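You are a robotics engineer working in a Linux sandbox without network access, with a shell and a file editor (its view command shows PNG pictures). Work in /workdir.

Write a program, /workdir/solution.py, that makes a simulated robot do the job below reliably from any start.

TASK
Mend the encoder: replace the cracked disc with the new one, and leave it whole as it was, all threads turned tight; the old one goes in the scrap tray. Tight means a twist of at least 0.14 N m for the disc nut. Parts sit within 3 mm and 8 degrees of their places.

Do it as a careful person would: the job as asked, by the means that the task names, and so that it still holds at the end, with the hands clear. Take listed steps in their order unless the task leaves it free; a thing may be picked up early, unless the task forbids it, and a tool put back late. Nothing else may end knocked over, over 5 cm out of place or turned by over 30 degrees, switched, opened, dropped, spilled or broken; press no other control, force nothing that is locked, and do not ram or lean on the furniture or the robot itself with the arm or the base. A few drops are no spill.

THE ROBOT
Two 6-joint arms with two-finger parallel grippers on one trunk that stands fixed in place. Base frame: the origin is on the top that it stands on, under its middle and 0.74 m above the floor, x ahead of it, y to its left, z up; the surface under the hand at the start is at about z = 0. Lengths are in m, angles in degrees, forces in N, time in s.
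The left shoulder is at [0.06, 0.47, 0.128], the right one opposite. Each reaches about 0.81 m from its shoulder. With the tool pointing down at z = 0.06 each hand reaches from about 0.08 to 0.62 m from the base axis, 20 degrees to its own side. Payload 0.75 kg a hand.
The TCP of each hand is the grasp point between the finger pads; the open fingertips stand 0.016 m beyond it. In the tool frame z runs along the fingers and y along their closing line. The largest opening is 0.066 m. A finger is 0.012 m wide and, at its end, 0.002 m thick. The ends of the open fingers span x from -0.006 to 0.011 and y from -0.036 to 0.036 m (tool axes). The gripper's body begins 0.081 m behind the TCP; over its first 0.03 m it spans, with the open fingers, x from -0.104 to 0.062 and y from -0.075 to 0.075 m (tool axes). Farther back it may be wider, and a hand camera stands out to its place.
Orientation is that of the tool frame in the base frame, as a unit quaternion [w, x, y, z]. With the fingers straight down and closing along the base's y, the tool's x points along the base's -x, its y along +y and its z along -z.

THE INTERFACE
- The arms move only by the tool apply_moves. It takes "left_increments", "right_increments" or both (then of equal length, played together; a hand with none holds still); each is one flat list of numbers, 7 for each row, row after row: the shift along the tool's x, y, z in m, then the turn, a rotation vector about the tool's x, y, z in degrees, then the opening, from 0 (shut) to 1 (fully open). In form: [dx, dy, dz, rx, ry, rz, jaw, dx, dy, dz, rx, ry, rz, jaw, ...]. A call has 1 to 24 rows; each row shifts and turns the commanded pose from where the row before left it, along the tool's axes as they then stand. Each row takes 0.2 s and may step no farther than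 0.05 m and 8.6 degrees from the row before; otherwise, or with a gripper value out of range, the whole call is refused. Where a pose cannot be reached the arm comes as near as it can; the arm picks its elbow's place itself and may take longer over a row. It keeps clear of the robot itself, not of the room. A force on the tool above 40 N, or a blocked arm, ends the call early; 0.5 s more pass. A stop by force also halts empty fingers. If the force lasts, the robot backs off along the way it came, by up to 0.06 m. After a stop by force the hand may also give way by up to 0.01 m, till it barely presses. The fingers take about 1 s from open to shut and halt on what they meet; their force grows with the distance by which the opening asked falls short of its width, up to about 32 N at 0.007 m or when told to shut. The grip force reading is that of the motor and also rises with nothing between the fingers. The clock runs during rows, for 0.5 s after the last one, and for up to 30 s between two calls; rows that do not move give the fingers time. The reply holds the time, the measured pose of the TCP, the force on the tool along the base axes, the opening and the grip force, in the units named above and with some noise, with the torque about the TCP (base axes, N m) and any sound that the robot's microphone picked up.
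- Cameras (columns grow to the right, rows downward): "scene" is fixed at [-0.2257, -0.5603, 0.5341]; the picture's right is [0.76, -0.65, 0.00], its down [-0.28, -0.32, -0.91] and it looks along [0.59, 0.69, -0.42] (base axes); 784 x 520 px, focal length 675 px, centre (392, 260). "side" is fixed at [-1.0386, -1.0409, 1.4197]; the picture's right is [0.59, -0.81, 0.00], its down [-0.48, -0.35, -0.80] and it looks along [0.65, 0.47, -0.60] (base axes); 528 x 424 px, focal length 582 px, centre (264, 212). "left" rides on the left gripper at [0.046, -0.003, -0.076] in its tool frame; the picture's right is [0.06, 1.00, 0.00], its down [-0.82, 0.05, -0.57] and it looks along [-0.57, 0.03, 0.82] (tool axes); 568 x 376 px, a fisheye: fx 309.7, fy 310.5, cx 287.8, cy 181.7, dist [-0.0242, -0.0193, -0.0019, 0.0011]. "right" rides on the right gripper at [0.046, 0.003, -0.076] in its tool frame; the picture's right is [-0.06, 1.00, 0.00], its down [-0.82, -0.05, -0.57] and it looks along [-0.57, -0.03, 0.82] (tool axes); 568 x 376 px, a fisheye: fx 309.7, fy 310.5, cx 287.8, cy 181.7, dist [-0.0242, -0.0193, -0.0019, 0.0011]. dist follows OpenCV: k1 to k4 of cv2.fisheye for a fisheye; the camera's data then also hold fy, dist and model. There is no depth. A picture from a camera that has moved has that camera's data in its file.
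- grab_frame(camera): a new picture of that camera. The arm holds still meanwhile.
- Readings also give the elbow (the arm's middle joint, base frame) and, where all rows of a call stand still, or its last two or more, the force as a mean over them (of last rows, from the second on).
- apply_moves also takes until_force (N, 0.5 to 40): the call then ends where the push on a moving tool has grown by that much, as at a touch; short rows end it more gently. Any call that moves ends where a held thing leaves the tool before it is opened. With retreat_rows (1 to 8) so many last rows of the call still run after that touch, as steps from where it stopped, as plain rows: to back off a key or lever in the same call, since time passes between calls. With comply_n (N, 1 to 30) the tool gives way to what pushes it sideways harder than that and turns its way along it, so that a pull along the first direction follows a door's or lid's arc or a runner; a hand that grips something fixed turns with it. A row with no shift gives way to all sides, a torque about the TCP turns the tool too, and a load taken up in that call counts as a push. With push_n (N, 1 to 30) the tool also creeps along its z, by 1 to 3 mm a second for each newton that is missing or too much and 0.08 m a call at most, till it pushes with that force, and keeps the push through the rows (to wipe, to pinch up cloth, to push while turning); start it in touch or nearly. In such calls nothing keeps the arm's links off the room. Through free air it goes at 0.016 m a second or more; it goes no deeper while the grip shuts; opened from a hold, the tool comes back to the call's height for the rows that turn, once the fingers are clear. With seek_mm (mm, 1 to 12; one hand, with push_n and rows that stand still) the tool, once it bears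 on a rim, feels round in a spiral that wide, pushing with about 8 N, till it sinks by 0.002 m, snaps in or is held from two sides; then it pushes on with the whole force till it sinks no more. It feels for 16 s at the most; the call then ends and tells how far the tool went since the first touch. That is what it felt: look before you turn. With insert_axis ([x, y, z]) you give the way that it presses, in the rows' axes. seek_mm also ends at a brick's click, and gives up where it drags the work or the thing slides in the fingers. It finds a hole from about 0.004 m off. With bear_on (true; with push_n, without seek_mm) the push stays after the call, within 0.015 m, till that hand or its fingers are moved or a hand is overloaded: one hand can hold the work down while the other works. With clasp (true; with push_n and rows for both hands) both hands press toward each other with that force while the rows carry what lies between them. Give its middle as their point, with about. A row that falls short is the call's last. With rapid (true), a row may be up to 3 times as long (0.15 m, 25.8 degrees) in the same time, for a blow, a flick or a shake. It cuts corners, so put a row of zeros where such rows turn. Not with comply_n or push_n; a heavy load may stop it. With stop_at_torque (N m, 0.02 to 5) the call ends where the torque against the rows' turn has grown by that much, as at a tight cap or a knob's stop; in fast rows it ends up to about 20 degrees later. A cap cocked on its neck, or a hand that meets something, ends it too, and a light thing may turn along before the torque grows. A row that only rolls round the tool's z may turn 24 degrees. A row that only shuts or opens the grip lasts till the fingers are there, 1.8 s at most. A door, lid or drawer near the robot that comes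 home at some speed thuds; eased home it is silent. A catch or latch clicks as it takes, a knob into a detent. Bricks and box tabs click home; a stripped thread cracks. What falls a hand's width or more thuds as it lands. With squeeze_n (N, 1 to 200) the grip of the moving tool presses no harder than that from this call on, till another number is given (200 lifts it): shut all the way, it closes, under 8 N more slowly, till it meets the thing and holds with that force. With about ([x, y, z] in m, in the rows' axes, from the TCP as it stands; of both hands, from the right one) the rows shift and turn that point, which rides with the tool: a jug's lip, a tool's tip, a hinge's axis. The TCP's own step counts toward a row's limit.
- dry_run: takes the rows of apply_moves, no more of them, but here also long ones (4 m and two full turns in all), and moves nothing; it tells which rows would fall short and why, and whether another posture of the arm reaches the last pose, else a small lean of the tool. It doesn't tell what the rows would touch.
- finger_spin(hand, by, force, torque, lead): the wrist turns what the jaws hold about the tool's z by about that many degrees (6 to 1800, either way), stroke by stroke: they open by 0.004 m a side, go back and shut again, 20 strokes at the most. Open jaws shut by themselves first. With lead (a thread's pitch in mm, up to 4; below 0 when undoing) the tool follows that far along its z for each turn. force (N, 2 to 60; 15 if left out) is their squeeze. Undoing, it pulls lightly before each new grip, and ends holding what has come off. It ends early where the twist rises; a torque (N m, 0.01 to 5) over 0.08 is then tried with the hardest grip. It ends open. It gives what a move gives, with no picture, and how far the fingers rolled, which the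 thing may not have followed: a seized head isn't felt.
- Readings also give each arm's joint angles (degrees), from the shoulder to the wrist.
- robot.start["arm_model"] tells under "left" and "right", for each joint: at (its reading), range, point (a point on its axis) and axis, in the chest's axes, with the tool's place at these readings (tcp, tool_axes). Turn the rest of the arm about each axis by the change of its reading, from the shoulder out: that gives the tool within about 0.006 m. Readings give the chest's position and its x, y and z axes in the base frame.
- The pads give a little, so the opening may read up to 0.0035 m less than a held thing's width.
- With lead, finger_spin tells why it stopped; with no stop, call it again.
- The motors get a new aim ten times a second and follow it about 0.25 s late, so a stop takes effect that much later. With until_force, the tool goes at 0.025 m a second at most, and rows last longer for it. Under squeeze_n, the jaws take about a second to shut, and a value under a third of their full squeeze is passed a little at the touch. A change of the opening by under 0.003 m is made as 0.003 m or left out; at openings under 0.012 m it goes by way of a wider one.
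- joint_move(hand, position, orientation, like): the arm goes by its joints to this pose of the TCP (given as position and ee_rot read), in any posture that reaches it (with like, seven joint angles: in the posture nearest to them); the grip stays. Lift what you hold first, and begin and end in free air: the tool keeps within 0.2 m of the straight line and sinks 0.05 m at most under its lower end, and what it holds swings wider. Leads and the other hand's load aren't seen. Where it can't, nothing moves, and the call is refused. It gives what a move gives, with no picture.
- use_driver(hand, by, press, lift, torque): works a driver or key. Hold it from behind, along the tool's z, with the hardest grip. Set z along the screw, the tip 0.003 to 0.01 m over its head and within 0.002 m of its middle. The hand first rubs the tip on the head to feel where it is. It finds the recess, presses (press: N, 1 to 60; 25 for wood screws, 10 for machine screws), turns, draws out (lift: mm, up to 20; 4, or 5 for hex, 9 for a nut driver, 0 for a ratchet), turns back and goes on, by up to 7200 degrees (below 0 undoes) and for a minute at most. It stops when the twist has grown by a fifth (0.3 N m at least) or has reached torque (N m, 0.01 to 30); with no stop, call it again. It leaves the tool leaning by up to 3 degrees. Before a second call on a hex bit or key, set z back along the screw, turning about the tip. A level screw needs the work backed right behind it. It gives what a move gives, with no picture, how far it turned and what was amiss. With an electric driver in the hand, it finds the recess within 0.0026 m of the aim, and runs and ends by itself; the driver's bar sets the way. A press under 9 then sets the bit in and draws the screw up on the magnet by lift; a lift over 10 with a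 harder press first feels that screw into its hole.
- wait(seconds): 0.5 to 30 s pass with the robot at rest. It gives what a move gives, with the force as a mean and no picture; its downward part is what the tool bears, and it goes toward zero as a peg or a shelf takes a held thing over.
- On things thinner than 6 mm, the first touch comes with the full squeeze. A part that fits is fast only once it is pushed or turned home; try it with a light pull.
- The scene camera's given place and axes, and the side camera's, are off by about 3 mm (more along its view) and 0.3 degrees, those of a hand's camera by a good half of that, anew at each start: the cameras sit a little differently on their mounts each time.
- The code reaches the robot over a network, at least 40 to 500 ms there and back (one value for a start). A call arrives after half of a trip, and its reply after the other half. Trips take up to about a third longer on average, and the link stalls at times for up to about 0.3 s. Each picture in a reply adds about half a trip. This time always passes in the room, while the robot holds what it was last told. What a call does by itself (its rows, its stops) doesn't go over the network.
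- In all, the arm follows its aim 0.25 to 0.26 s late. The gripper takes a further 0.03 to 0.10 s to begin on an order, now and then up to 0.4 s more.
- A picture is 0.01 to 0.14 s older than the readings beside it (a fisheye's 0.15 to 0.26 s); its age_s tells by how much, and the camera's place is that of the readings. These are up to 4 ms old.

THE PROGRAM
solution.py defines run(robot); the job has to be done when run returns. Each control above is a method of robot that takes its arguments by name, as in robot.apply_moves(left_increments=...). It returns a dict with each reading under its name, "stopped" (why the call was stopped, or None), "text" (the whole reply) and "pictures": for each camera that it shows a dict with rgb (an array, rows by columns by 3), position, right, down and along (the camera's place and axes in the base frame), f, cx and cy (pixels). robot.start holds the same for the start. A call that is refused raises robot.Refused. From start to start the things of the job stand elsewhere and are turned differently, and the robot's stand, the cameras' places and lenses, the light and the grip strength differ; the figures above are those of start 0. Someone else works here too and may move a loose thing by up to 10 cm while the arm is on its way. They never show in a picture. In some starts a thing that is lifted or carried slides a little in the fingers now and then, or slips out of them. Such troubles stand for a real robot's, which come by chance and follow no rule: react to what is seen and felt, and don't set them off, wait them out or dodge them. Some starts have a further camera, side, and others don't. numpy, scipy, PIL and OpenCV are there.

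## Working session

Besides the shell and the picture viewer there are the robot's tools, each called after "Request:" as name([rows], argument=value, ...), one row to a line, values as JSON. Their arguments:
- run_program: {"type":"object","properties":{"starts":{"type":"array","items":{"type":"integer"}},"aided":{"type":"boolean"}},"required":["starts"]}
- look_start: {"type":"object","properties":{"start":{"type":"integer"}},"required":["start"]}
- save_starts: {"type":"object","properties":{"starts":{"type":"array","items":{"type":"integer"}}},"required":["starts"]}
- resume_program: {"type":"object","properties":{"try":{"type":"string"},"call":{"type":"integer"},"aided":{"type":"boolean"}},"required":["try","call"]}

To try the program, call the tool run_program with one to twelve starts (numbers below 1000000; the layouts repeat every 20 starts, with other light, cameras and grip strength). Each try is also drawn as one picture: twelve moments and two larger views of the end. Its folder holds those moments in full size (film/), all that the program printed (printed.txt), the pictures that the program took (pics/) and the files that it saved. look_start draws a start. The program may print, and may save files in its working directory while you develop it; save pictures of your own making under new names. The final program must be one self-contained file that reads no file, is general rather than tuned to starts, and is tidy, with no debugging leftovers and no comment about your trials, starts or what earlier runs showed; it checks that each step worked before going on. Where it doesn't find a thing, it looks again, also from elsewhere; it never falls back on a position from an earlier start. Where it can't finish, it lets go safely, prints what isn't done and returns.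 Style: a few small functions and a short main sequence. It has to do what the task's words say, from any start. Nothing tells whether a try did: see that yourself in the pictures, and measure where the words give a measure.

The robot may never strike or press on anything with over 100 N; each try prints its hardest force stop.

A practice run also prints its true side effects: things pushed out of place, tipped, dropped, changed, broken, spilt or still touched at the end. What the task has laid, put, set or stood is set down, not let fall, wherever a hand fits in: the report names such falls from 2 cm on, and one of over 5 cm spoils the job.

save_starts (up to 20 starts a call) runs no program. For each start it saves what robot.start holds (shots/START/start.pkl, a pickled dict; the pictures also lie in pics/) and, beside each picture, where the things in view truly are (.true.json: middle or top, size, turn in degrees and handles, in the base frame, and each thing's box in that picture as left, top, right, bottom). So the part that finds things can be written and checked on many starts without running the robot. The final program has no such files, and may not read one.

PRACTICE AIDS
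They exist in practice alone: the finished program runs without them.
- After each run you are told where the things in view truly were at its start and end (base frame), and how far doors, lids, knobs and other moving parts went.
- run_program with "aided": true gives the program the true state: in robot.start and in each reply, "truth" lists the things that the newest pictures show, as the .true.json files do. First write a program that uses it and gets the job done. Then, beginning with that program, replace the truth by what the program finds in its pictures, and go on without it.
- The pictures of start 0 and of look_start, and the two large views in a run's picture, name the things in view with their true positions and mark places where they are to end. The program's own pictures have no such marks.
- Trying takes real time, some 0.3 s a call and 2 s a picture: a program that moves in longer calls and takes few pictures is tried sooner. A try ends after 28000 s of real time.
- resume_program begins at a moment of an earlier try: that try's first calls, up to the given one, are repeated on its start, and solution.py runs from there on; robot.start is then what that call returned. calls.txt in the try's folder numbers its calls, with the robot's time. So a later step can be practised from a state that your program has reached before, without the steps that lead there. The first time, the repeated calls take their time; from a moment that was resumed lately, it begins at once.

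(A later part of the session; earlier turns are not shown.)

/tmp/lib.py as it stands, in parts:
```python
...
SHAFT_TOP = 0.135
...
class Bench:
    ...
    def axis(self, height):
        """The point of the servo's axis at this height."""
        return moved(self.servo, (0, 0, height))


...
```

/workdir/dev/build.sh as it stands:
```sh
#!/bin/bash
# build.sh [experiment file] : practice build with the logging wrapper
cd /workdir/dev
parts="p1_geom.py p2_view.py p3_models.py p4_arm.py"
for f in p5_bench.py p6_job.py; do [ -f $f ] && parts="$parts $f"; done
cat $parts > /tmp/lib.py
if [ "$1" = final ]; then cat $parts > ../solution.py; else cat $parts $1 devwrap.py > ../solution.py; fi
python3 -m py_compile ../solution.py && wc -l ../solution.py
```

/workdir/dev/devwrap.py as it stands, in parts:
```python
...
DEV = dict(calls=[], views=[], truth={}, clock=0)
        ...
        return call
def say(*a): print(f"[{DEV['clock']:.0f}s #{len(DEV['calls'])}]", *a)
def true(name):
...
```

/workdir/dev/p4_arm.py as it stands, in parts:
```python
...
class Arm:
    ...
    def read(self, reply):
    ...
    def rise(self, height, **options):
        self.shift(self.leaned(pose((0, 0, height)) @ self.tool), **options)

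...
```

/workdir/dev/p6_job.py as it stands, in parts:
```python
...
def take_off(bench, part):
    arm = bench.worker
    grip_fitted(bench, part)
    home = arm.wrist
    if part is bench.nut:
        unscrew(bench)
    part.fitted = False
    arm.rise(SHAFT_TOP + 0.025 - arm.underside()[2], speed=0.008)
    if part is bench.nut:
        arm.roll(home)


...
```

Request:
run_program(starts=[3,6,10,11,2,4,8,12,14,17,18,19], aided=true)

```text
start 3: the program crashed; ended at 54 s after 26 calls; force stops 0; side effects: en cover is still touched; picture: runs/027_start3/film.png
truly, at the start (base frame, m): new disc middle [0.174, -0.188, 0.011], turned -106.0 degrees; encoder cover middle [0.225, 0.03, 0.123], turned -90.0 degrees; scrap top [0.235, 0.26, 0.004], turned -90.0 degrees; leaflet middle [0.472, 0.035, 0.133], turned -99.0 degrees; scrap tray middle [0.235, 0.26, 0.01], turned -90.0 degrees; spares tray middle [0.174, -0.188, 0.01], turned -106.0 degrees
truly, at the end (base frame, m): new disc middle [0.174, -0.188, 0.011], turned -106.0 degrees; disc nut middle [0.225, 0.03, 0.134], turned -90.0 degrees; encoder cover middle [0.225, 0.03, 0.183], turned -90.0 degrees; cracked disc middle [0.225, 0.03, 0.12], turned -90.0 degrees; scrap top [0.235, 0.26, 0.004], turned -90.0 degrees; leaflet middle [0.472, 0.035, 0.133], turned -99.0 degrees; spares tray middle [0.174, -0.188, 0.01], turned -106.0 degrees; scrap tray middle [0.235, 0.26, 0.01], turned -90.0 degrees
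 0.   -1.49] bias [-2.66  1.37 -2.23  0.59  2.12 -3.31]
[34s #18]    sight 4 new disc [ 148. -494.] [0.66] 0.66
[34s #18]    measure 4 new disc [0.2  0.45 0.62 0.  ] [ 154.68 -502.     -0.27] [0.   0.03 0.  ]
[34s #18]    sight 5 new disc [ 178. -188.  426.   28.] [0.95 0.7 ] 0.95
[34s #18]    measure 5 new disc [1.   1.   0.94 0.44] [ 178.58 -190.76   -2.45] [ 0.07 -0.13  0.  ]
[34s #18] found new disc [ 178.58 -190.76   -0.  ] ([0.174, -0.188, 0.011], -106.0, 0)
[39s #20]    servo 16 [0.94 0.96 1.   1.  ] [241.22  31.32 128.5 ] [ 0.08 -0.07 -1.54]
[44s #23]    servo 17 [0.95 1.   1.   0.99] [235.32  27.87 130.29] [ 0.04 -0.11 -1.31]
[50s #25] grip cover gap 54.0 [ 1.48  0.97 36.42]
[53s #26]   # 26 heard: pop
Traceback (most recent call last):
  File "solution.py", line 1303, in run
    try: _run(Logged(robot))
         ~~~~^^^^^^^^^^^^^^^
  File "solution.py", line 1240, in run
    attempt(steps[0][1], bench, *steps[0][2:])
    ~~~~~~~^^^^^^^^^^^^^^^^^^^^^^^^^^^^^^^^^^^
  File "solution.py", line 1210, in attempt
    return step(*arguments)
  File "solution.py", line 1146, in park
    put_aside(bench, bench.worker, [bench.worker])
    ~~~~~~~~~^^^^^^^^^^^^^^^^^^^^^^^^^^^^^^^^^^^^^
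  File "solution.py", line 1008, in put_aside
    set_down(bench, arm, lambda: bench.free_place(arms))
    ~~~~~~~~^^^^^^^^^^^^^^^^^^^^^^^^^^^^^^^^^^^^^^^^^^^^
  File "solution.py", line 988, in set_down
    part, place = arm.held, choose()
                            ~~~~~~^^
  File "solution.py", line 1008, in <lambda>
    set_down(bench, arm, lambda: bench.free_place(arms))
                                 ~~~~~~~~~~~~~~~~^^^^^^
  File "solution.py", line 855, in free_place
    merit = np.max([self.room(places, yaw) for yaw in range(-90, 91, 15)], axis=0) - 0.05 * apart(places, self.axis(0))
                    ~~~~~~~~~^^^^^^^^^^^^^
  File "solution.py", line 820, in room
    beside = apart(places + moved(turned, KNUCKLES), self.cover.place).min(axis=-1) - self.cover.radius
             ~~~~~^^^^^^^^^^^^^^^^^^^^^^^^^^^^^^^^^^^^^^^^^^^^^^^^^^^^
  File "solution.py", line 667, in apart
    return np.linalg.norm((np.asarray(a) - b)[..., :2], axis=-1)
                           ~~~~~~~~~~~~~~^~~
TypeError: unsupported operand type(s) for -: 'float' and 'NoneType'

start 6: the program crashed; ended at 42 s after 25 calls; force stops 0; side effects: en cover is still touched; picture: runs/027_start6/film.png
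truly, at the start (base frame, m): new disc middle [0.165, -0.063, 0.011], turned -68.0 degrees; encoder cover middle [0.275, 0.03, 0.123], turned -90.0 degrees; scrap top [0.285, 0.26, 0.004], turned -90.0 degrees; scrap tray middle [0.285, 0.26, 0.01], turned -90.0 degrees; leaflet middle [0.53, 0.122, 0.133], turned -110.0 degrees
truly, at the end (base frame, m): new disc middle [0.165, -0.063, 0.011], turned -68.0 degrees; disc nut middle [0.275, 0.03, 0.134], turned -90.0 degrees; encoder cover middle [0.274, 0.031, 0.183], turned -90.0 degrees; cracked disc middle [0.275, 0.03, 0.12], turned -90.0 degrees; scrap top [0.285, 0.26, 0.004], turned -90.0 degrees; spares tray middle [0.165, -0.063, 0.01], turned -68.0 degrees; leaflet middle [0.53, 0.122, 0.133], turned -110.0 degrees; scrap tray middle [0.285, 0.26, 0.01], turned -90.0 degrees
] [ 0.    0.   -0.11] bias [ 1.91 -2.61  2.76 -2.08 -1.5   2.47]
[28s #18]    sight 4 new disc [ 144. -490.  532.   28.] [0.65 0.61] 0.65
[28s #18]    measure 4 new disc [0.18 0.25 0.33 0.  ] [ 151.41 -484.7    -3.9 ] [0.01 0.02 0.  ]
[28s #18]    sight 5 new disc [162. -48.] [0.99] 0.99
[28s #18]    measure 5 new disc [1.   1.   0.88 1.  ] [162.19 -47.57  -1.23] [-0.04 -0.03  0.  ]
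[28s #18] found new disc [162.19 -47.57  -0.  ] ([0.165, -0.063, 0.011], -68.0, 0)
[32s #20]    servo 16 [0.96 0.89 1.   1.  ] [265.14  35.82 136.41] [ 0.16 -0.68  0.13]
[34s #22]    servo 17 [0.98 0.95 1.   1.  ] [275.36  43.35 129.89] [-0.01  0.07  0.03]
[39s #24] grip cover gap 54.0 [ 0.77  0.17 35.  ]
[42s #25]   # 25 heard: pop
Traceback (most recent call last):
  File "solution.py", line 1303, in run
    try: _run(Logged(robot))
         ~~~~^^^^^^^^^^^^^^^
  File "solution.py", line 1240, in run
    attempt(steps[0][1], bench, *steps[0][2:])
    ~~~~~~~^^^^^^^^^^^^^^^^^^^^^^^^^^^^^^^^^^^
  File "solution.py", line 1210, in attempt
    return step(*arguments)
  File "solution.py", line 1146, in park
    put_aside(bench, bench.worker, [bench.worker])
    ~~~~~~~~~^^^^^^^^^^^^^^^^^^^^^^^^^^^^^^^^^^^^^
  File "solution.py", line 1008, in put_aside
    set_down(bench, arm, lambda: bench.free_place(arms))
    ~~~~~~~~^^^^^^^^^^^^^^^^^^^^^^^^^^^^^^^^^^^^^^^^^^^^
  File "solution.py", line 988, in set_down
    part, place = arm.held, choose()
                            ~~~~~~^^
  File "solution.py", line 1008, in <lambda>
    set_down(bench, arm, lambda: bench.free_place(arms))
                                 ~~~~~~~~~~~~~~~~^^^^^^
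  File "solution.py", line 855, in free_place
    merit = np.max([self.room(places, yaw) for yaw in range(-90, 91, 15)], axis=0) - 0.05 * apart(places, self.axis(0))
                    ~~~~~~~~~^^^^^^^^^^^^^
  File "solution.py", line 820, in room
    beside = apart(places + moved(turned, KNUCKLES), self.cover.place).min(axis=-1) - self.cover.radius
             ~~~~~^^^^^^^^^^^^^^^^^^^^^^^^^^^^^^^^^^^^^^^^^^^^^^^^^^^^
  File "solution.py", line 667, in apart
    return np.linalg.norm((np.asarray(a) - b)[..., :2], axis=-1)
                           ~~~~~~~~~~~~~~^~~
TypeError: unsupported operand type(s) for -: 'float' and 'NoneType'

start 10: the program crashed; ended at 55 s after 29 calls; force stops 0; side effects: en cover is still touched; picture: runs/027_start10/film.png
truly, at the start (base frame, m): new disc middle [0.156, -0.011, 0.011], turned -78.0 degrees; encoder cover middle [0.275, 0.08, 0.123], turned -90.0 degrees; scrap top [0.285, 0.31, 0.004], turned -90.0 degrees; scrap tray middle [0.285, 0.31, 0.01], turned -90.0 degrees
truly, at the end (base frame, m): new disc middle [0.156, -0.011, 0.011], turned -78.0 degrees; disc nut middle [0.275, 0.08, 0.134], turned -90.0 degrees; encoder cover middle [0.275, 0.08, 0.178], turned -90.0 degrees; cracked disc middle [0.275, 0.08, 0.12], turned -90.0 degrees; scrap top [0.285, 0.31, 0.004], turned -90.0 degrees; spares tray middle [0.156, -0.011, 0.01], turned -78.0 degrees; leaflet middle [0.508, -0.012, 0.133], turned -74.0 degrees; scrap tray middle [0.285, 0.31, 0.01], turned -90.0 degrees
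76.4   91.16  -0.  ] [ 0.   -0.   -0.76] bias [-0.95 -3.05  2.82  2.27  0.37 -4.18]
[32s #18]    sight 4 new disc [376. 164.] [0.56] 0.56
[32s #18]    measure 4 new disc [0.07 0.33 0.25 0.  ] [366.5  172.61  -2.8 ] [-0.   -0.01  0.  ]
[32s #18]    sight 5 new disc [154.   2.] [0.99] 0.99
[32s #18]    measure 5 new disc [1.   1.   0.81 1.  ] [154.18   2.35   2.87] [-0.02 -0.02  0.  ]
[32s #18] found new disc [154.18   2.35   0.  ] ([0.156, -0.011, 0.011], -78.0, 0)
[37s #20]    servo 16 [1.   0.96 1.   1.  ] [269.45  91.73 136.66] [ 0.06  0.04 -1.1 ]
[41s #23]    servo 17 [0.97 0.97 1.   1.  ] [276.63  91.08 130.18] [ 0.13 -0.14 -0.38]
[51s #28]   # 28 heard: pop
[51s #28] grip cover gap 54.0 [ 2.06  0.12 36.47]
Traceback (most recent call last):
  File "solution.py", line 1303, in run
    try: _run(Logged(robot))
         ~~~~^^^^^^^^^^^^^^^
  File "solution.py", line 1240, in run
    attempt(steps[0][1], bench, *steps[0][2:])
    ~~~~~~~^^^^^^^^^^^^^^^^^^^^^^^^^^^^^^^^^^^
  File "solution.py", line 1210, in attempt
    return step(*arguments)
  File "solution.py", line 1146, in park
    put_aside(bench, bench.worker, [bench.worker])
    ~~~~~~~~~^^^^^^^^^^^^^^^^^^^^^^^^^^^^^^^^^^^^^
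  File "solution.py", line 1008, in put_aside
    set_down(bench, arm, lambda: bench.free_place(arms))
    ~~~~~~~~^^^^^^^^^^^^^^^^^^^^^^^^^^^^^^^^^^^^^^^^^^^^
  File "solution.py", line 988, in set_down
    part, place = arm.held, choose()
                            ~~~~~~^^
  File "solution.py", line 1008, in <lambda>
    set_down(bench, arm, lambda: bench.free_place(arms))
                                 ~~~~~~~~~~~~~~~~^^^^^^
  File "solution.py", line 855, in free_place
    merit = np.max([self.room(places, yaw) for yaw in range(-90, 91, 15)], axis=0) - 0.05 * apart(places, self.axis(0))
                    ~~~~~~~~~^^^^^^^^^^^^^
  File "solution.py", line 820, in room
    beside = apart(places + moved(turned, KNUCKLES), self.cover.place).min(axis=-1) - self.cover.radius
             ~~~~~^^^^^^^^^^^^^^^^^^^^^^^^^^^^^^^^^^^^^^^^^^^^^^^^^^^^
  File "solution.py", line 667, in apart
    return np.linalg.norm((np.asarray(a) - b)[..., :2], axis=-1)
                           ~~~~~~~~~~~~~~^~~
TypeError: unsupported operand type(s) for -: 'float' and 'NoneType'

start 11: the program crashed; ended at 55 s after 30 calls; force stops 0; side effects: en cover is still touched; picture: runs/027_start11/film.png
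truly, at the start (base frame, m): new disc middle [0.007, -0.253, 0.011], turned -53.0 degrees; encoder cover middle [0.125, -0.07, 0.123], turned -90.0 degrees; scrap top [0.135, 0.16, 0.004], turned -90.0 degrees; calculator middle [0.455, 0.4, 0.01], turned -99.0 degrees; insulating tape middle [0.485, -0.57, 0.01], turned -90.0 degrees
truly, at the end (base frame, m): new disc middle [0.007, -0.253, 0.011], turned -53.0 degrees; disc nut middle [0.125, -0.07, 0.134], turned -90.0 degrees; encoder cover middle [0.125, -0.069, 0.179], turned -90.0 degrees; cracked disc middle [0.125, -0.07, 0.12], turned -90.0 degrees; scrap top [0.135, 0.16, 0.004], turned -90.0 degrees; spares tray middle [0.007, -0.253, 0.01], turned -53.0 degrees; scrap tray middle [0.135, 0.16, 0.01], turned -90.0 degrees; leaflet middle [0.419, -0.013, 0.133], turned -83.0 degrees; calculator middle [0.455, 0.4, 0.01], turned -99.0 degrees
9] first fix left [119.47 -72.48  -0.  ] [ 0.    0.   -1.75] bias [ 0.6   0.48 -0.77 -1.16  0.12 -3.9 ]
[32s #19]    sight 4 new disc [] [] 0.53
[32s #19]    sight 5 new disc [] [] 0.51
[32s #19]    sight 6 new disc [] [] 0.45
[32s #19]    sight 7 new disc [   0. -256.] [0.98] 0.98
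[32s #19]    measure 7 new disc [1.   1.   0.59 0.94] [   0.38 -257.37   -1.83] [ 0.01 -0.16  0.  ]
[32s #19] found new disc [   0.38 -257.37   -0.  ] ([0.007, -0.253, 0.011], -53.0, 0)
[41s #23]    servo 16 [0.83 1.   0.   0.9 ] [117.08 -70.99 130.38] [-0.11 -1.2  -1.91]
[44s #25]    servo 17 [1.   0.96 1.   1.  ] [119.87 -72.9  129.76] [-0.03  1.57 -1.58]
[51s #29] grip cover gap 54.1 [ 1.37 -0.36 35.94]
[55s #30]   # 30 heard: pop
Traceback (most recent call last):
  File "solution.py", line 1303, in run
    try: _run(Logged(robot))
         ~~~~^^^^^^^^^^^^^^^
  File "solution.py", line 1240, in run
    attempt(steps[0][1], bench, *steps[0][2:])
    ~~~~~~~^^^^^^^^^^^^^^^^^^^^^^^^^^^^^^^^^^^
  File "solution.py", line 1210, in attempt
    return step(*arguments)
  File "solution.py", line 1146, in park
    put_aside(bench, bench.worker, [bench.worker])
    ~~~~~~~~~^^^^^^^^^^^^^^^^^^^^^^^^^^^^^^^^^^^^^
  File "solution.py", line 1008, in put_aside
    set_down(bench, arm, lambda: bench.free_place(arms))
    ~~~~~~~~^^^^^^^^^^^^^^^^^^^^^^^^^^^^^^^^^^^^^^^^^^^^
  File "solution.py", line 988, in set_down
    part, place = arm.held, choose()
                            ~~~~~~^^
  File "solution.py", line 1008, in <lambda>
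    set_down(bench, arm, lambda: bench.free_place(arms))
                                 ~~~~~~~~~~~~~~~~^^^^^^
  File "solution.py", line 855, in free_place
    merit = np.max([self.room(places, yaw) for yaw in range(-90, 91, 15)], axis=0) - 0.05 * apart(places, self.axis(0))
                    ~~~~~~~~~^^^^^^^^^^^^^
  File "solution.py", line 820, in room
    beside = apart(places + moved(turned, KNUCKLES), self.cover.place).min(axis=-1) - self.cover.radius
             ~~~~~^^^^^^^^^^^^^^^^^^^^^^^^^^^^^^^^^^^^^^^^^^^^^^^^^^^^
  File "solution.py", line 667, in apart
    return np.linalg.norm((np.asarray(a) - b)[..., :2], axis=-1)
                           ~~~~~~~~~~~~~~^~~
TypeError: unsupported operand type(s) for -: 'float' and 'NoneType'

start 2: the program crashed; ended at 50 s after 31 calls; force stops 0; side effects: en cover is still touched; picture: runs/027_start2/film.png
truly, at the start (base frame, m): new disc middle [0.203, -0.306, 0.011], turned -63.0 degrees; encoder cover middle [0.275, -0.07, 0.123], turned -90.0 degrees; scrap top [0.285, 0.16, 0.004], turned -90.0 degrees; spares tray middle [0.203, -0.306, 0.01], turned -63.0 degrees; calculator middle [0.605, 0.4, 0.01], turned -99.0 degrees; scrap tray middle [0.285, 0.16, 0.01], turned -90.0 degrees; leaflet middle [0.546, 0.028, 0.133], turned -71.0 degrees
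truly, at the end (base frame, m): new disc middle [0.203, -0.306, 0.011], turned -63.0 degrees; disc nut middle [0.275, -0.07, 0.134], turned -90.0 degrees; encoder cover middle [0.275, -0.072, 0.181], turned -90.0 degrees; cracked disc middle [0.275, -0.07, 0.12], turned -90.0 degrees; scrap top [0.285, 0.16, 0.004], turned -90.0 degrees; scrap tray middle [0.285, 0.16, 0.01], turned -90.0 degrees; leaflet middle [0.546, 0.028, 0.133], turned -71.0 degrees; spares tray middle [0.203, -0.306, 0.01], turned -63.0 degrees
 -3.76] [-0.    0.03  0.  ]
[26s #18]    measure 5 new disc [0.4  0.33 0.58 0.  ] [ 549.98 -216.      1.83] [-0.03 -0.04  0.  ]
[26s #18]    sight 6 new disc [ 52.  38.  56.  -4. 468.  68. 486.  18.] [0.61 0.64 0.57 0.61] 0.64
[26s #18]    sight 7 new disc [ 212. -328.] [0.94] 0.94
[26s #18]    measure 7 new disc [1.   0.67 0.42 0.  ] [ 215.37 -330.05    1.93] [-0.    0.01  0.  ]
[26s #18] found new disc [ 215.37 -330.05    0.  ] ([0.203, -0.306, 0.011], -63.0, 0)
[35s #22]    servo 16 [0.96 1.   1.   1.  ] [287.73 -78.71 137.23] [ 0.1  -0.28 -3.84]
[38s #25]    servo 17 [1.   0.97 1.   0.99] [295.87 -93.76 130.74] [ 0.13  0.01 -3.99]
[47s #30]   # 30 heard: pop
[47s #30] grip cover gap 54.1 [ 1.15 -0.09 36.22]
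Traceback (most recent call last):
  File "solution.py", line 1303, in run
    try: _run(Logged(robot))
         ~~~~^^^^^^^^^^^^^^^
  File "solution.py", line 1240, in run
    attempt(steps[0][1], bench, *steps[0][2:])
    ~~~~~~~^^^^^^^^^^^^^^^^^^^^^^^^^^^^^^^^^^^
  File "solution.py", line 1210, in attempt
    return step(*arguments)
  File "solution.py", line 1146, in park
    put_aside(bench, bench.worker, [bench.worker])
    ~~~~~~~~~^^^^^^^^^^^^^^^^^^^^^^^^^^^^^^^^^^^^^
  File "solution.py", line 1008, in put_aside
    set_down(bench, arm, lambda: bench.free_place(arms))
    ~~~~~~~~^^^^^^^^^^^^^^^^^^^^^^^^^^^^^^^^^^^^^^^^^^^^
  File "solution.py", line 988, in set_down
    part, place = arm.held, choose()
                            ~~~~~~^^
  File "solution.py", line 1008, in <lambda>
    set_down(bench, arm, lambda: bench.free_place(arms))
                                 ~~~~~~~~~~~~~~~~^^^^^^
  File "solution.py", line 855, in free_place
    merit = np.max([self.room(places, yaw) for yaw in range(-90, 91, 15)], axis=0) - 0.05 * apart(places, self.axis(0))
                    ~~~~~~~~~^^^^^^^^^^^^^
  File "solution.py", line 820, in room
    beside = apart(places + moved(turned, KNUCKLES), self.cover.place).min(axis=-1) - self.cover.radius
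             ~~~~~^^^^^^^^^^^^^^^^^^^^^^^^^^^^^^^^^^^^^^^^^^^^^^^^^^^^
  File "solution.py", line 667, in apart
    return np.linalg.norm((np.asarray(a) - b)[..., :2], axis=-1)
                           ~~~~~~~~~~~~~~^~~
TypeError: unsupported operand type(s) for -: 'float' and 'NoneType'

start 4: the program crashed; ended at 51 s after 31 calls; force stops 0; side effects: en cover is still touched; picture: runs/027_start4/film.png
truly, at the start (base frame, m): new disc middle [0.32, -0.241, 0.011], turned -82.0 degrees; encoder cover middle [0.275, -0.02, 0.123], turned -90.0 degrees; scrap top [0.285, 0.21, 0.004], turned -90.0 degrees; spares tray middle [0.32, -0.241, 0.01], turned -82.0 degrees; scrap tray middle [0.285, 0.21, 0.01], turned -90.0 degrees; leaflet middle [0.566, 0.019, 0.133], turned -96.0 degrees
truly, at the end (base frame, m): new disc middle [0.32, -0.241, 0.011], turned -82.0 degrees; disc nut middle [0.275, -0.02, 0.134], turned -90.0 degrees; encoder cover middle [0.274, -0.02, 0.183], turned -90.0 degrees; cracked disc middle [0.275, -0.02, 0.12], turned -90.0 degrees; scrap top [0.285, 0.21, 0.004], turned -90.0 degrees; spares tray middle [0.32, -0.241, 0.01], turned -82.0 degrees; scrap tray middle [0.285, 0.21, 0.01], turned -90.0 degrees; leaflet middle [0.566, 0.019, 0.133], turned -96.0 degrees
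 -1.68 -1.48  0.79]
[27s #18]    servo 8 [1.   0.98 1.   0.97] [279.42 -23.92 124.32] [ 0.54 -2.26  0.25]
[27s #18] first fix left [274.94 -21.36  -0.  ] [0.   0.   0.86] bias [-1.32 -0.03 -0.64  2.21  1.5  -0.26]
[27s #18]    sight 4 new disc [ 162. -500.  320. -242.] [0.66 0.94] 0.94
[27s #18]    measure 4 new disc [1.   0.92 0.6  0.07] [ 320.79 -244.5     2.87] [ 0.03 -0.09  0.  ]
[27s #18] found new disc [ 320.79 -244.5     0.  ] ([0.32, -0.241, 0.011], -82.0, 0)
[38s #23]    servo 16 [0.98 0.98 1.   0.99] [274.55 -23.37 134.09] [0.45 0.12 1.12]
[41s #26]    servo 17 [0.97 1.   1.   0.99] [274.7  -21.03 129.8 ] [-0.08  0.18  0.86]
[48s #30] grip cover gap 54.0 [ 0.59  0.92 36.59]
[51s #31]   # 31 heard: pop
Traceback (most recent call last):
  File "solution.py", line 1303, in run
    try: _run(Logged(robot))
         ~~~~^^^^^^^^^^^^^^^
  File "solution.py", line 1240, in run
    attempt(steps[0][1], bench, *steps[0][2:])
    ~~~~~~~^^^^^^^^^^^^^^^^^^^^^^^^^^^^^^^^^^^
  File "solution.py", line 1210, in attempt
    return step(*arguments)
  File "solution.py", line 1146, in park
    put_aside(bench, bench.worker, [bench.worker])
    ~~~~~~~~~^^^^^^^^^^^^^^^^^^^^^^^^^^^^^^^^^^^^^
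  File "solution.py", line 1008, in put_aside
    set_down(bench, arm, lambda: bench.free_place(arms))
    ~~~~~~~~^^^^^^^^^^^^^^^^^^^^^^^^^^^^^^^^^^^^^^^^^^^^
  File "solution.py", line 988, in set_down
    part, place = arm.held, choose()
                            ~~~~~~^^
  File "solution.py", line 1008, in <lambda>
    set_down(bench, arm, lambda: bench.free_place(arms))
                                 ~~~~~~~~~~~~~~~~^^^^^^
  File "solution.py", line 855, in free_place
    merit = np.max([self.room(places, yaw) for yaw in range(-90, 91, 15)], axis=0) - 0.05 * apart(places, self.axis(0))
                    ~~~~~~~~~^^^^^^^^^^^^^
  File "solution.py", line 820, in room
    beside = apart(places + moved(turned, KNUCKLES), self.cover.place).min(axis=-1) - self.cover.radius
             ~~~~~^^^^^^^^^^^^^^^^^^^^^^^^^^^^^^^^^^^^^^^^^^^^^^^^^^^^
  File "solution.py", line 667, in apart
    return np.linalg.norm((np.asarray(a) - b)[..., :2], axis=-1)
                           ~~~~~~~~~~~~~~^~~
TypeError: unsupported operand type(s) for -: 'float' and 'NoneType'

start 8: the program crashed; ended at 42 s after 27 calls; force stops 0; side effects: en cover is still touched; picture: runs/027_start8/film.png
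truly, at the start (base frame, m): new disc middle [0.277, -0.141, 0.011], turned -76.0 degrees; encoder cover middle [0.225, 0.03, 0.123], turned -90.0 degrees; scrap top [0.235, 0.26, 0.004], turned -90.0 degrees; scrap tray middle [0.235, 0.26, 0.01], turned -90.0 degrees; spares tray middle [0.277, -0.141, 0.01], turned -76.0 degrees; leaflet middle [0.503, 0.084, 0.133], turned -79.0 degrees
truly, at the end (base frame, m): new disc middle [0.277, -0.141, 0.011], turned -76.0 degrees; disc nut middle [0.225, 0.03, 0.134], turned -90.0 degrees; encoder cover middle [0.225, 0.029, 0.18], turned -90.0 degrees; cracked disc middle [0.225, 0.03, 0.12], turned -90.0 degrees; scrap top [0.235, 0.26, 0.004], turned -90.0 degrees; spares tray middle [0.277, -0.141, 0.01], turned -76.0 degrees; leaflet middle [0.503, 0.084, 0.133], turned -79.0 degrees; scrap tray middle [0.235, 0.26, 0.01], turned -90.0 degrees
26s #18]    servo 9 [0.96 1.   1.   1.  ] [219.17  15.58 130.48] [-1.87 -0.91 -1.73]
[26s #18] first fix left [234.32  23.07  -0.  ] [-0.   -0.    0.16] bias [-2.18  2.22 -3.44  0.14  3.3  -0.28]
[26s #18]    sight 4 new disc [ 158. -500.  286. -146.  402.  268.] [0.66 0.95 0.69] 0.95
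[26s #18]    measure 4 new disc [1.   1.   0.82 0.53] [ 286.5  -147.74    1.22] [ 0.04 -0.05  0.  ]
[26s #18] found new disc [ 286.5  -147.74    0.  ] ([0.277, -0.141, 0.011], -76.0, 0)
[30s #20]    servo 16 [1.   0.98 1.   1.  ] [238.1  25.2 125.4] [ 0.02 -0.09  0.14]
[32s #22]    servo 17 [0.98 0.97 1.   1.  ] [234.12  23.27 130.65] [-0.    0.02  0.22]
[38s #26]   # 26 heard: pop
[38s #26] grip cover gap 54.2 [ 1.31 -0.76 34.72]
Traceback (most recent call last):
  File "solution.py", line 1303, in run
    try: _run(Logged(robot))
         ~~~~^^^^^^^^^^^^^^^
  File "solution.py", line 1240, in run
    attempt(steps[0][1], bench, *steps[0][2:])
    ~~~~~~~^^^^^^^^^^^^^^^^^^^^^^^^^^^^^^^^^^^
  File "solution.py", line 1210, in attempt
    return step(*arguments)
  File "solution.py", line 1146, in park
    put_aside(bench, bench.worker, [bench.worker])
    ~~~~~~~~~^^^^^^^^^^^^^^^^^^^^^^^^^^^^^^^^^^^^^
  File "solution.py", line 1008, in put_aside
    set_down(bench, arm, lambda: bench.free_place(arms))
    ~~~~~~~~^^^^^^^^^^^^^^^^^^^^^^^^^^^^^^^^^^^^^^^^^^^^
  File "solution.py", line 988, in set_down
    part, place = arm.held, choose()
                            ~~~~~~^^
  File "solution.py", line 1008, in <lambda>
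    set_down(bench, arm, lambda: bench.free_place(arms))
                                 ~~~~~~~~~~~~~~~~^^^^^^
  File "solution.py", line 855, in free_place
    merit = np.max([self.room(places, yaw) for yaw in range(-90, 91, 15)], axis=0) - 0.05 * apart(places, self.axis(0))
                    ~~~~~~~~~^^^^^^^^^^^^^
  File "solution.py", line 820, in room
    beside = apart(places + moved(turned, KNUCKLES), self.cover.place).min(axis=-1) - self.cover.radius
             ~~~~~^^^^^^^^^^^^^^^^^^^^^^^^^^^^^^^^^^^^^^^^^^^^^^^^^^^^
  File "solution.py", line 667, in apart
    return np.linalg.norm((np.asarray(a) - b)[..., :2], axis=-1)
                           ~~~~~~~~~~~~~~^~~
TypeError: unsupported operand type(s) for -: 'float' and 'NoneType'

start 12: the program crashed; ended at 49 s after 30 calls; force stops 0; side effects: en cover is still touched; picture: runs/027_start12/film.png
truly, at the start (base frame, m): new disc middle [0.23, -0.189, 0.011], turned -59.0 degrees; encoder cover middle [0.225, -0.02, 0.123], turned -90.0 degrees; scrap top [0.235, 0.21, 0.004], turned -90.0 degrees; spares tray middle [0.23, -0.189, 0.01], turned -59.0 degrees; scrap tray middle [0.235, 0.21, 0.01], turned -90.0 degrees; leaflet middle [0.531, -0.082, 0.133], turned -89.0 degrees
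truly, at the end (base frame, m): new disc middle [0.23, -0.189, 0.011], turned -59.0 degrees; disc nut middle [0.225, -0.02, 0.134], turned -90.0 degrees; encoder cover middle [0.225, -0.02, 0.186], turned -90.0 degrees; cracked disc middle [0.225, -0.02, 0.12], turned -90.0 degrees; scrap top [0.235, 0.21, 0.004], turned -90.0 degrees; spares tray middle [0.23, -0.189, 0.01], turned -59.0 degrees; scrap tray middle [0.235, 0.21, 0.01], turned -90.0 degrees; leaflet middle [0.531, -0.082, 0.133], turned -89.0 degrees; calculator middle [0.555, 0.45, 0.01], turned -99.0 degrees
6  -21.59  -0.  ] [0.  0.  0.1] bias [ 1.02  0.04 -0.12 -1.97 -1.09  3.52]
[28s #19]    sight 4 new disc [ 150. -506.] [0.76] 0.76
[28s #19]    measure 4 new disc [0.29 0.55 0.5  0.  ] [ 153.15 -497.     -5.04] [0.01 0.01 0.  ]
[28s #19]    sight 5 new disc [ 232. -192.] [0.94] 0.94
[28s #19]    measure 5 new disc [1.   1.   0.88 0.13] [ 231.68 -192.47    1.42] [ 0.15 -0.07  0.  ]
[28s #19] found new disc [ 231.68 -192.47    0.  ] ([0.23, -0.189, 0.011], -59.0, 0)
[37s #23]    servo 16 [0.82 0.98 1.   0.98] [226.25 -21.12 130.48] [-0.17  0.31  0.37]
[39s #25]    servo 17 [0.97 0.98 1.   0.97] [225.87 -22.03 130.1 ] [-0.18 -0.18 -0.13]
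[46s #29]   # 29 heard: pop
[46s #29] grip cover gap 54.0 [ 1.17  0.09 36.57]
Traceback (most recent call last):
  File "solution.py", line 1303, in run
    try: _run(Logged(robot))
         ~~~~^^^^^^^^^^^^^^^
  File "solution.py", line 1240, in run
    attempt(steps[0][1], bench, *steps[0][2:])
    ~~~~~~~^^^^^^^^^^^^^^^^^^^^^^^^^^^^^^^^^^^
  File "solution.py", line 1210, in attempt
    return step(*arguments)
  File "solution.py", line 1146, in park
    put_aside(bench, bench.worker, [bench.worker])
    ~~~~~~~~~^^^^^^^^^^^^^^^^^^^^^^^^^^^^^^^^^^^^^
  File "solution.py", line 1008, in put_aside
    set_down(bench, arm, lambda: bench.free_place(arms))
    ~~~~~~~~^^^^^^^^^^^^^^^^^^^^^^^^^^^^^^^^^^^^^^^^^^^^
  File "solution.py", line 988, in set_down
    part, place = arm.held, choose()
                            ~~~~~~^^
  File "solution.py", line 1008, in <lambda>
    set_down(bench, arm, lambda: bench.free_place(arms))
                                 ~~~~~~~~~~~~~~~~^^^^^^
  File "solution.py", line 855, in free_place
    merit = np.max([self.room(places, yaw) for yaw in range(-90, 91, 15)], axis=0) - 0.05 * apart(places, self.axis(0))
                    ~~~~~~~~~^^^^^^^^^^^^^
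  File "solution.py", line 820, in room
    beside = apart(places + moved(turned, KNUCKLES), self.cover.place).min(axis=-1) - self.cover.radius
             ~~~~~^^^^^^^^^^^^^^^^^^^^^^^^^^^^^^^^^^^^^^^^^^^^^^^^^^^^
  File "solution.py", line 667, in apart
    return np.linalg.norm((np.asarray(a) - b)[..., :2], axis=-1)
                           ~~~~~~~~~~~~~~^~~
TypeError: unsupported operand type(s) for -: 'float' and 'NoneType'

start 14: the program crashed; ended at 39 s after 26 calls; force stops 0; side effects: en cover is still touched; picture: runs/027_start14/film.png
truly, at the start (base frame, m): new disc middle [0.186, -0.105, 0.011], turned -103.0 degrees; encoder cover middle [0.275, 0.03, 0.123], turned -90.0 degrees; scrap top [0.285, 0.26, 0.004], turned -90.0 degrees; leaflet middle [0.488, -0.099, 0.133], turned -92.0 degrees; scrap tray middle [0.285, 0.26, 0.01], turned -90.0 degrees; spares tray middle [0.186, -0.105, 0.01], turned -103.0 degrees
truly, at the end (base frame, m): new disc middle [0.186, -0.105, 0.011], turned -103.0 degrees; disc nut middle [0.275, 0.03, 0.134], turned -90.0 degrees; encoder cover middle [0.274, 0.032, 0.18], turned -90.0 degrees; cracked disc middle [0.275, 0.03, 0.12], turned -90.0 degrees; scrap top [0.285, 0.26, 0.004], turned -90.0 degrees; spares tray middle [0.186, -0.105, 0.01], turned -103.0 degrees; leaflet middle [0.488, -0.099, 0.133], turned -92.0 degrees; scrap tray middle [0.285, 0.26, 0.01], turned -90.0 degrees
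 servo 8 [1.   1.   1.   0.96] [284.92  23.28 124.51] [ 0.35 -4.27 -0.82]
[26s #19] first fix left [273.62  29.88  -0.  ] [ 0.    0.   -1.19] bias [-2.34  0.55 -1.43  3.7   3.17 -1.89]
[26s #19]    sight 4 new disc [] [] 0.49
[26s #19]    sight 5 new disc [ 184. -108.] [0.97] 0.97
[26s #19]    measure 5 new disc [1.   1.   0.88 0.65] [ 183.79 -107.75    0.85] [-0.06 -0.12  0.  ]
[26s #19] found new disc [ 183.79 -107.75    0.  ] ([0.186, -0.105, 0.011], -103.0, 0)
[30s #21]    servo 16 [1.   0.99 1.   1.  ] [278.64  29.56 130.24] [ 0.32  0.07 -1.09]
[32s #23]    servo 17 [0.98 0.98 1.   1.  ] [273.14  30.58 130.07] [-0.04 -0.08 -0.99]
[36s #25]   # 25 heard: pop
[36s #25] grip cover gap 54.1 [ 1.81 -0.94 35.44]
Traceback (most recent call last):
  File "solution.py", line 1303, in run
    try: _run(Logged(robot))
         ~~~~^^^^^^^^^^^^^^^
  File "solution.py", line 1240, in run
    attempt(steps[0][1], bench, *steps[0][2:])
    ~~~~~~~^^^^^^^^^^^^^^^^^^^^^^^^^^^^^^^^^^^
  File "solution.py", line 1210, in attempt
    return step(*arguments)
  File "solution.py", line 1146, in park
    put_aside(bench, bench.worker, [bench.worker])
    ~~~~~~~~~^^^^^^^^^^^^^^^^^^^^^^^^^^^^^^^^^^^^^
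  File "solution.py", line 1008, in put_aside
    set_down(bench, arm, lambda: bench.free_place(arms))
    ~~~~~~~~^^^^^^^^^^^^^^^^^^^^^^^^^^^^^^^^^^^^^^^^^^^^
  File "solution.py", line 988, in set_down
    part, place = arm.held, choose()
                            ~~~~~~^^
  File "solution.py", line 1008, in <lambda>
    set_down(bench, arm, lambda: bench.free_place(arms))
                                 ~~~~~~~~~~~~~~~~^^^^^^
  File "solution.py", line 855, in free_place
    merit = np.max([self.room(places, yaw) for yaw in range(-90, 91, 15)], axis=0) - 0.05 * apart(places, self.axis(0))
                    ~~~~~~~~~^^^^^^^^^^^^^
  File "solution.py", line 820, in room
    beside = apart(places + moved(turned, KNUCKLES), self.cover.place).min(axis=-1) - self.cover.radius
             ~~~~~^^^^^^^^^^^^^^^^^^^^^^^^^^^^^^^^^^^^^^^^^^^^^^^^^^^^
  File "solution.py", line 667, in apart
    return np.linalg.norm((np.asarray(a) - b)[..., :2], axis=-1)
                           ~~~~~~~~~~~~~~^~~
TypeError: unsupported operand type(s) for -: 'float' and 'NoneType'

start 17: the program crashed; ended at 52 s after 29 calls; force stops 0; side effects: en cover is still touched; picture: runs/027_start17/film.png
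truly, at the start (base frame, m): new disc middle [0.321, -0.267, 0.011], turned -90.0 degrees; encoder cover middle [0.225, -0.07, 0.123], turned -90.0 degrees; scrap top [0.235, 0.16, 0.004], turned -90.0 degrees; spares tray middle [0.321, -0.267, 0.01], turned -90.0 degrees; calculator middle [0.555, 0.4, 0.01], turned -99.0 degrees; leaflet middle [0.551, 0.044, 0.133], turned -87.0 degrees
truly, at the end (base frame, m): new disc middle [0.321, -0.267, 0.011], turned -90.0 degrees; disc nut middle [0.225, -0.07, 0.134], turned -90.0 degrees; encoder cover middle [0.225, -0.07, 0.18], turned -90.0 degrees; cracked disc middle [0.225, -0.07, 0.12], turned -90.0 degrees; scrap top [0.235, 0.16, 0.004], turned -90.0 degrees; spares tray middle [0.321, -0.267, 0.01], turned -90.0 degrees; scrap tray middle [0.235, 0.16, 0.01], turned -90.0 degrees; leaflet middle [0.551, 0.044, 0.133], turned -87.0 degrees; calculator middle [0.555, 0.4, 0.01], turned -99.0 degrees
-1.39 -1.11]
[29s #18]    servo 9 [0.91 0.94 1.   1.  ] [224.91 -72.97 130.39] [-0.47 -0.12 -0.06]
[29s #18] first fix left [233.5  -74.87  -0.  ] [ 0.    0.   -0.83] bias [-1.48  1.71 -2.38 -0.1   1.16 -2.26]
[29s #18]    sight 4 new disc [ 154. -482.  324. -270.] [0.66 0.95] 0.95
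[29s #18]    measure 4 new disc [1.   1.   0.57 0.09] [ 325.69 -274.09   -0.72] [-0.05 -0.08  0.  ]
[29s #18] found new disc [ 325.69 -274.09   -0.  ] ([0.321, -0.267, 0.011], -90.0, 0)
[38s #22]    servo 16 [0.98 0.96 1.   1.  ] [232.93 -73.4  133.52] [ 0.17  0.07 -1.1 ]
[41s #24]    servo 17 [1.   0.96 1.   0.99] [233.82 -74.65 129.89] [ 0.05  0.02 -0.9 ]
[49s #28] grip cover gap 54.1 [ 1.88 -0.01 36.76]
[52s #29]   # 29 heard: pop
Traceback (most recent call last):
  File "solution.py", line 1303, in run
    try: _run(Logged(robot))
         ~~~~^^^^^^^^^^^^^^^
  File "solution.py", line 1240, in run
    attempt(steps[0][1], bench, *steps[0][2:])
    ~~~~~~~^^^^^^^^^^^^^^^^^^^^^^^^^^^^^^^^^^^
  File "solution.py", line 1210, in attempt
    return step(*arguments)
  File "solution.py", line 1146, in park
    put_aside(bench, bench.worker, [bench.worker])
    ~~~~~~~~~^^^^^^^^^^^^^^^^^^^^^^^^^^^^^^^^^^^^^
  File "solution.py", line 1008, in put_aside
    set_down(bench, arm, lambda: bench.free_place(arms))
    ~~~~~~~~^^^^^^^^^^^^^^^^^^^^^^^^^^^^^^^^^^^^^^^^^^^^
  File "solution.py", line 988, in set_down
    part, place = arm.held, choose()
                            ~~~~~~^^
  File "solution.py", line 1008, in <lambda>
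    set_down(bench, arm, lambda: bench.free_place(arms))
                                 ~~~~~~~~~~~~~~~~^^^^^^
  File "solution.py", line 855, in free_place
    merit = np.max([self.room(places, yaw) for yaw in range(-90, 91, 15)], axis=0) - 0.05 * apart(places, self.axis(0))
                    ~~~~~~~~~^^^^^^^^^^^^^
  File "solution.py", line 820, in room
    beside = apart(places + moved(turned, KNUCKLES), self.cover.place).min(axis=-1) - self.cover.radius
             ~~~~~^^^^^^^^^^^^^^^^^^^^^^^^^^^^^^^^^^^^^^^^^^^^^^^^^^^^
  File "solution.py", line 667, in apart
    return np.linalg.norm((np.asarray(a) - b)[..., :2], axis=-1)
                           ~~~~~~~~~~~~~~^~~
TypeError: unsupported operand type(s) for -: 'float' and 'NoneType'

start 18: the program crashed; ended at 51 s after 31 calls; force stops 0; side effects: en cover is still touched; picture: runs/027_start18/film.png
truly, at the start (base frame, m): new disc middle [0.177, -0.274, 0.011], turned -87.0 degrees; encoder cover middle [0.225, -0.07, 0.123], turned -90.0 degrees; scrap top [0.235, 0.16, 0.004], turned -90.0 degrees; leaflet middle [0.423, -0.04, 0.133], turned -92.0 degrees; spares tray middle [0.177, -0.274, 0.01], turned -87.0 degrees; calculator middle [0.555, 0.4, 0.01], turned -99.0 degrees
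truly, at the end (base frame, m): new disc middle [0.177, -0.274, 0.011], turned -87.0 degrees; disc nut middle [0.225, -0.07, 0.134], turned -90.0 degrees; encoder cover middle [0.226, -0.068, 0.179], turned -90.0 degrees; cracked disc middle [0.225, -0.07, 0.12], turned -90.0 degrees; scrap top [0.235, 0.16, 0.004], turned -90.0 degrees; leaflet middle [0.423, -0.04, 0.133], turned -92.0 degrees; spares tray middle [0.177, -0.274, 0.01], turned -87.0 degrees; scrap tray middle [0.235, 0.16, 0.01], turned -90.0 degrees; calculator middle [0.555, 0.4, 0.01], turned -99.0 degrees
]    servo 9 [0.91 0.84 1.   1.  ] [230.3  -75.28 127.07] [ 0.44 -3.7  -2.32]
[29s #19] first fix left [220.4 -72.2  -0. ] [ 0.    0.   -1.84] bias [-1.8  -0.08 -0.57  3.61  1.69 -0.76]
[29s #19]    sight 4 new disc [] [] 0.53
[29s #19]    sight 5 new disc [ 166. -270.] [0.94] 0.94
[29s #19]    measure 5 new disc [1.   1.   0.53 0.25] [ 166.21 -271.22    2.86] [ 0.09 -0.04  0.  ]
[29s #19] found new disc [ 166.21 -271.22    0.  ] ([0.177, -0.274, 0.011], -87.0, 0)
[39s #24]    servo 16 [1.   0.96 1.   1.  ] [220.43 -67.11 130.31] [ 0.33  0.32 -1.59]
[41s #26]    servo 17 [1.   0.98 1.   0.96] [220.31 -72.16 130.22] [-0.12 -0.01 -2.32]
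[48s #30]   # 30 heard: pop
[48s #30] grip cover gap 54.1 [ 1.51 -0.62 35.75]
Traceback (most recent call last):
  File "solution.py", line 1303, in run
    try: _run(Logged(robot))
         ~~~~^^^^^^^^^^^^^^^
  File "solution.py", line 1240, in run
    attempt(steps[0][1], bench, *steps[0][2:])
    ~~~~~~~^^^^^^^^^^^^^^^^^^^^^^^^^^^^^^^^^^^
  File "solution.py", line 1210, in attempt
    return step(*arguments)
  File "solution.py", line 1146, in park
    put_aside(bench, bench.worker, [bench.worker])
    ~~~~~~~~~^^^^^^^^^^^^^^^^^^^^^^^^^^^^^^^^^^^^^
  File "solution.py", line 1008, in put_aside
    set_down(bench, arm, lambda: bench.free_place(arms))
    ~~~~~~~~^^^^^^^^^^^^^^^^^^^^^^^^^^^^^^^^^^^^^^^^^^^^
  File "solution.py", line 988, in set_down
    part, place = arm.held, choose()
                            ~~~~~~^^
  File "solution.py", line 1008, in <lambda>
    set_down(bench, arm, lambda: bench.free_place(arms))
                                 ~~~~~~~~~~~~~~~~^^^^^^
  File "solution.py", line 855, in free_place
    merit = np.max([self.room(places, yaw) for yaw in range(-90, 91, 15)], axis=0) - 0.05 * apart(places, self.axis(0))
                    ~~~~~~~~~^^^^^^^^^^^^^
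  File "solution.py", line 820, in room
    beside = apart(places + moved(turned, KNUCKLES), self.cover.place).min(axis=-1) - self.cover.radius
             ~~~~~^^^^^^^^^^^^^^^^^^^^^^^^^^^^^^^^^^^^^^^^^^^^^^^^^^^^
  File "solution.py", line 667, in apart
    return np.linalg.norm((np.asarray(a) - b)[..., :2], axis=-1)
                           ~~~~~~~~~~~~~~^~~
TypeError: unsupported operand type(s) for -: 'float' and 'NoneType'

start 19: the program crashed; ended at 44 s after 28 calls; force stops 0; side effects: en cover is still touched; picture: runs/027_start19/film.png
truly, at the start (base frame, m): new disc middle [0.146, -0.138, 0.011], turned -97.0 degrees; encoder cover middle [0.275, -0.07, 0.123], turned -90.0 degrees; scrap top [0.285, 0.16, 0.004], turned -90.0 degrees; scrap tray middle [0.285, 0.16, 0.01], turned -90.0 degrees; spares tray middle [0.146, -0.138, 0.01], turned -97.0 degrees; leaflet middle [0.536, -0.054, 0.133], turned -75.0 degrees
truly, at the end (base frame, m): new disc middle [0.146, -0.138, 0.011], turned -97.0 degrees; disc nut middle [0.275, -0.07, 0.134], turned -90.0 degrees; encoder cover middle [0.274, -0.071, 0.181], turned -90.0 degrees; cracked disc middle [0.275, -0.07, 0.12], turned -90.0 degrees; scrap top [0.285, 0.16, 0.004], turned -90.0 degrees; spares tray middle [0.146, -0.138, 0.01], turned -97.0 degrees; leaflet middle [0.536, -0.054, 0.133], turned -75.0 degrees; scrap tray middle [0.285, 0.16, 0.01], turned -90.0 degrees
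259.23 -71.63 134.05] [-1.07  2.46 -1.96]
[27s #19] first fix left [271.65 -76.02   0.  ] [ 0.    0.   -1.69] bias [ 1.12  1.59 -2.38 -2.68  0.3   0.85]
[27s #19]    sight 4 new disc [] [] 0.38
[27s #19]    sight 5 new disc [] [] 0.44
[27s #19]    sight 6 new disc [ 140. -140.] [0.95] 0.95
[27s #19]    measure 6 new disc [1.   1.   0.62 0.29] [ 140.01 -141.12    1.8 ] [-0.01 -0.05  0.  ]
[27s #19] found new disc [ 140.01 -141.12    0.  ] ([0.146, -0.138, 0.011], -97.0, 0)
[35s #23]    servo 16 [1. 1. 0. 1.] [268.98 -69.14 130.19] [-0.03  1.   -1.53]
[37s #25]    servo 17 [1.   1.   1.   0.99] [271.1  -75.72 130.22] [ 0.03 -0.32 -1.57]
[41s #27] grip cover gap 54.0 [ 1.3  -0.46 36.61]
[44s #28]   # 28 heard: pop
Traceback (most recent call last):
  File "solution.py", line 1303, in run
    try: _run(Logged(robot))
         ~~~~^^^^^^^^^^^^^^^
  File "solution.py", line 1240, in run
    attempt(steps[0][1], bench, *steps[0][2:])
    ~~~~~~~^^^^^^^^^^^^^^^^^^^^^^^^^^^^^^^^^^^
  File "solution.py", line 1210, in attempt
    return step(*arguments)
  File "solution.py", line 1146, in park
    put_aside(bench, bench.worker, [bench.worker])
    ~~~~~~~~~^^^^^^^^^^^^^^^^^^^^^^^^^^^^^^^^^^^^^
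  File "solution.py", line 1008, in put_aside
    set_down(bench, arm, lambda: bench.free_place(arms))
    ~~~~~~~~^^^^^^^^^^^^^^^^^^^^^^^^^^^^^^^^^^^^^^^^^^^^
  File "solution.py", line 988, in set_down
    part, place = arm.held, choose()
                            ~~~~~~^^
  File "solution.py", line 1008, in <lambda>
    set_down(bench, arm, lambda: bench.free_place(arms))
                                 ~~~~~~~~~~~~~~~~^^^^^^
  File "solution.py", line 855, in free_place
    merit = np.max([self.room(places, yaw) for yaw in range(-90, 91, 15)], axis=0) - 0.05 * apart(places, self.axis(0))
                    ~~~~~~~~~^^^^^^^^^^^^^
  File "solution.py", line 820, in room
    beside = apart(places + moved(turned, KNUCKLES), self.cover.place).min(axis=-1) - self.cover.radius
             ~~~~~^^^^^^^^^^^^^^^^^^^^^^^^^^^^^^^^^^^^^^^^^^^^^^^^^^^^
  File "solution.py", line 667, in apart
    return np.linalg.norm((np.asarray(a) - b)[..., :2], axis=-1)
                           ~~~~~~~~~~~~~~^~~
TypeError: unsupported operand type(s) for -: 'float' and 'NoneType'
```

```bash
cd /workdir/dev && python3 - <<'E'
p=open('p6_job.py').read()
p=p.replace("    part.fitted = False\n    arm.rise(SHAFT_TOP + 0.025","    part.fitted, part.place = False, bench.axis(0)\n    arm.rise(SHAFT_TOP + 0.025")
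open('p6_job.py','w').write(p)
p=open('devwrap.py').read()
p=p.replace('''def say(*a): print(f"[{DEV['clock']:.0f}s #{len(DEV['calls'])}]", *a)''','''_LOG = open('log.txt', 'w')
def say(*a): print(f"[{DEV['clock']:.0f}s #{len(DEV['calls'])}]", *a, file=_LOG, flush=True)
_print = print
def print(*a, **k):
    _print(*a, **k)
    if 'file' not in k: say('PRINT', *a)''')
open('devwrap.py','w').write(p)
E
./build.sh; ls /workdir/runs/027_start3
```

```text
1309 ../solution.py
calls.txt
dev.pkl
film
film.png
pics
printed.txt
solution.py
```

Request:
run_program(starts=[3,11], aided=true)

```text
start 3: the program ran to its end; ended at 696 s after 326 calls; force stops 0; side effects: none; picture: runs/028_start3/film.png
truly, at the start (base frame, m): new disc middle [0.174, -0.188, 0.011], turned -106.0 degrees; encoder cover middle [0.225, 0.03, 0.123], turned -90.0 degrees; scrap top [0.235, 0.26, 0.004], turned -90.0 degrees; leaflet middle [0.472, 0.035, 0.133], turned -99.0 degrees; scrap tray middle [0.235, 0.26, 0.01], turned -90.0 degrees; spares tray middle [0.174, -0.188, 0.01], turned -106.0 degrees
truly, at the end (base frame, m): new disc middle [0.225, 0.03, 0.12], turned -107.0 degrees; encoder cover middle [0.225, 0.03, 0.123], turned -93.0 degrees; cracked disc middle [0.246, 0.265, 0.011], turned -91.0 degrees; scrap top [0.235, 0.26, 0.004], turned -90.0 degrees; scrap tray middle [0.235, 0.26, 0.01], turned -90.0 degrees; spares tray middle [0.174, -0.19, 0.01], turned -106.0 degrees; leaflet middle [0.472, 0.035, 0.133], turned -99.0 degrees; calculator middle [0.555, 0.5, 0.01], turned -99.0 degrees
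The encoder is mended.

start 11: the program ran to its end; ended at 639 s after 337 calls; force stops 0; side effects: none; picture: runs/028_start11/film.png
truly, at the start (base frame, m): new disc middle [0.007, -0.253, 0.011], turned -53.0 degrees; encoder cover middle [0.125, -0.07, 0.123], turned -90.0 degrees; scrap top [0.135, 0.16, 0.004], turned -90.0 degrees; calculator middle [0.455, 0.4, 0.01], turned -99.0 degrees; insulating tape middle [0.485, -0.57, 0.01], turned -90.0 degrees
truly, at the end (base frame, m): new disc middle [0.125, -0.07, 0.12], turned -53.0 degrees; disc nut middle [0.125, -0.07, 0.134], turned -106.0 degrees; encoder cover middle [0.125, -0.07, 0.123], turned -90.0 degrees; cracked disc middle [0.138, 0.164, 0.011], turned -69.0 degrees; scrap top [0.135, 0.16, 0.004], turned -90.0 degrees; scrap tray middle [0.135, 0.16, 0.01], turned -90.0 degrees; calculator middle [0.455, 0.4, 0.01], turned -99.0 degrees; spares tray middle [0.007, -0.253, 0.01], turned -53.0 degrees; leaflet middle [0.419, -0.013, 0.133], turned -83.0 degrees; insulating tape middle [0.485, -0.57, 0.01], turned -90.0 degrees
Once more, as the cracked disc is not where it was.
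The encoder is mended.
```

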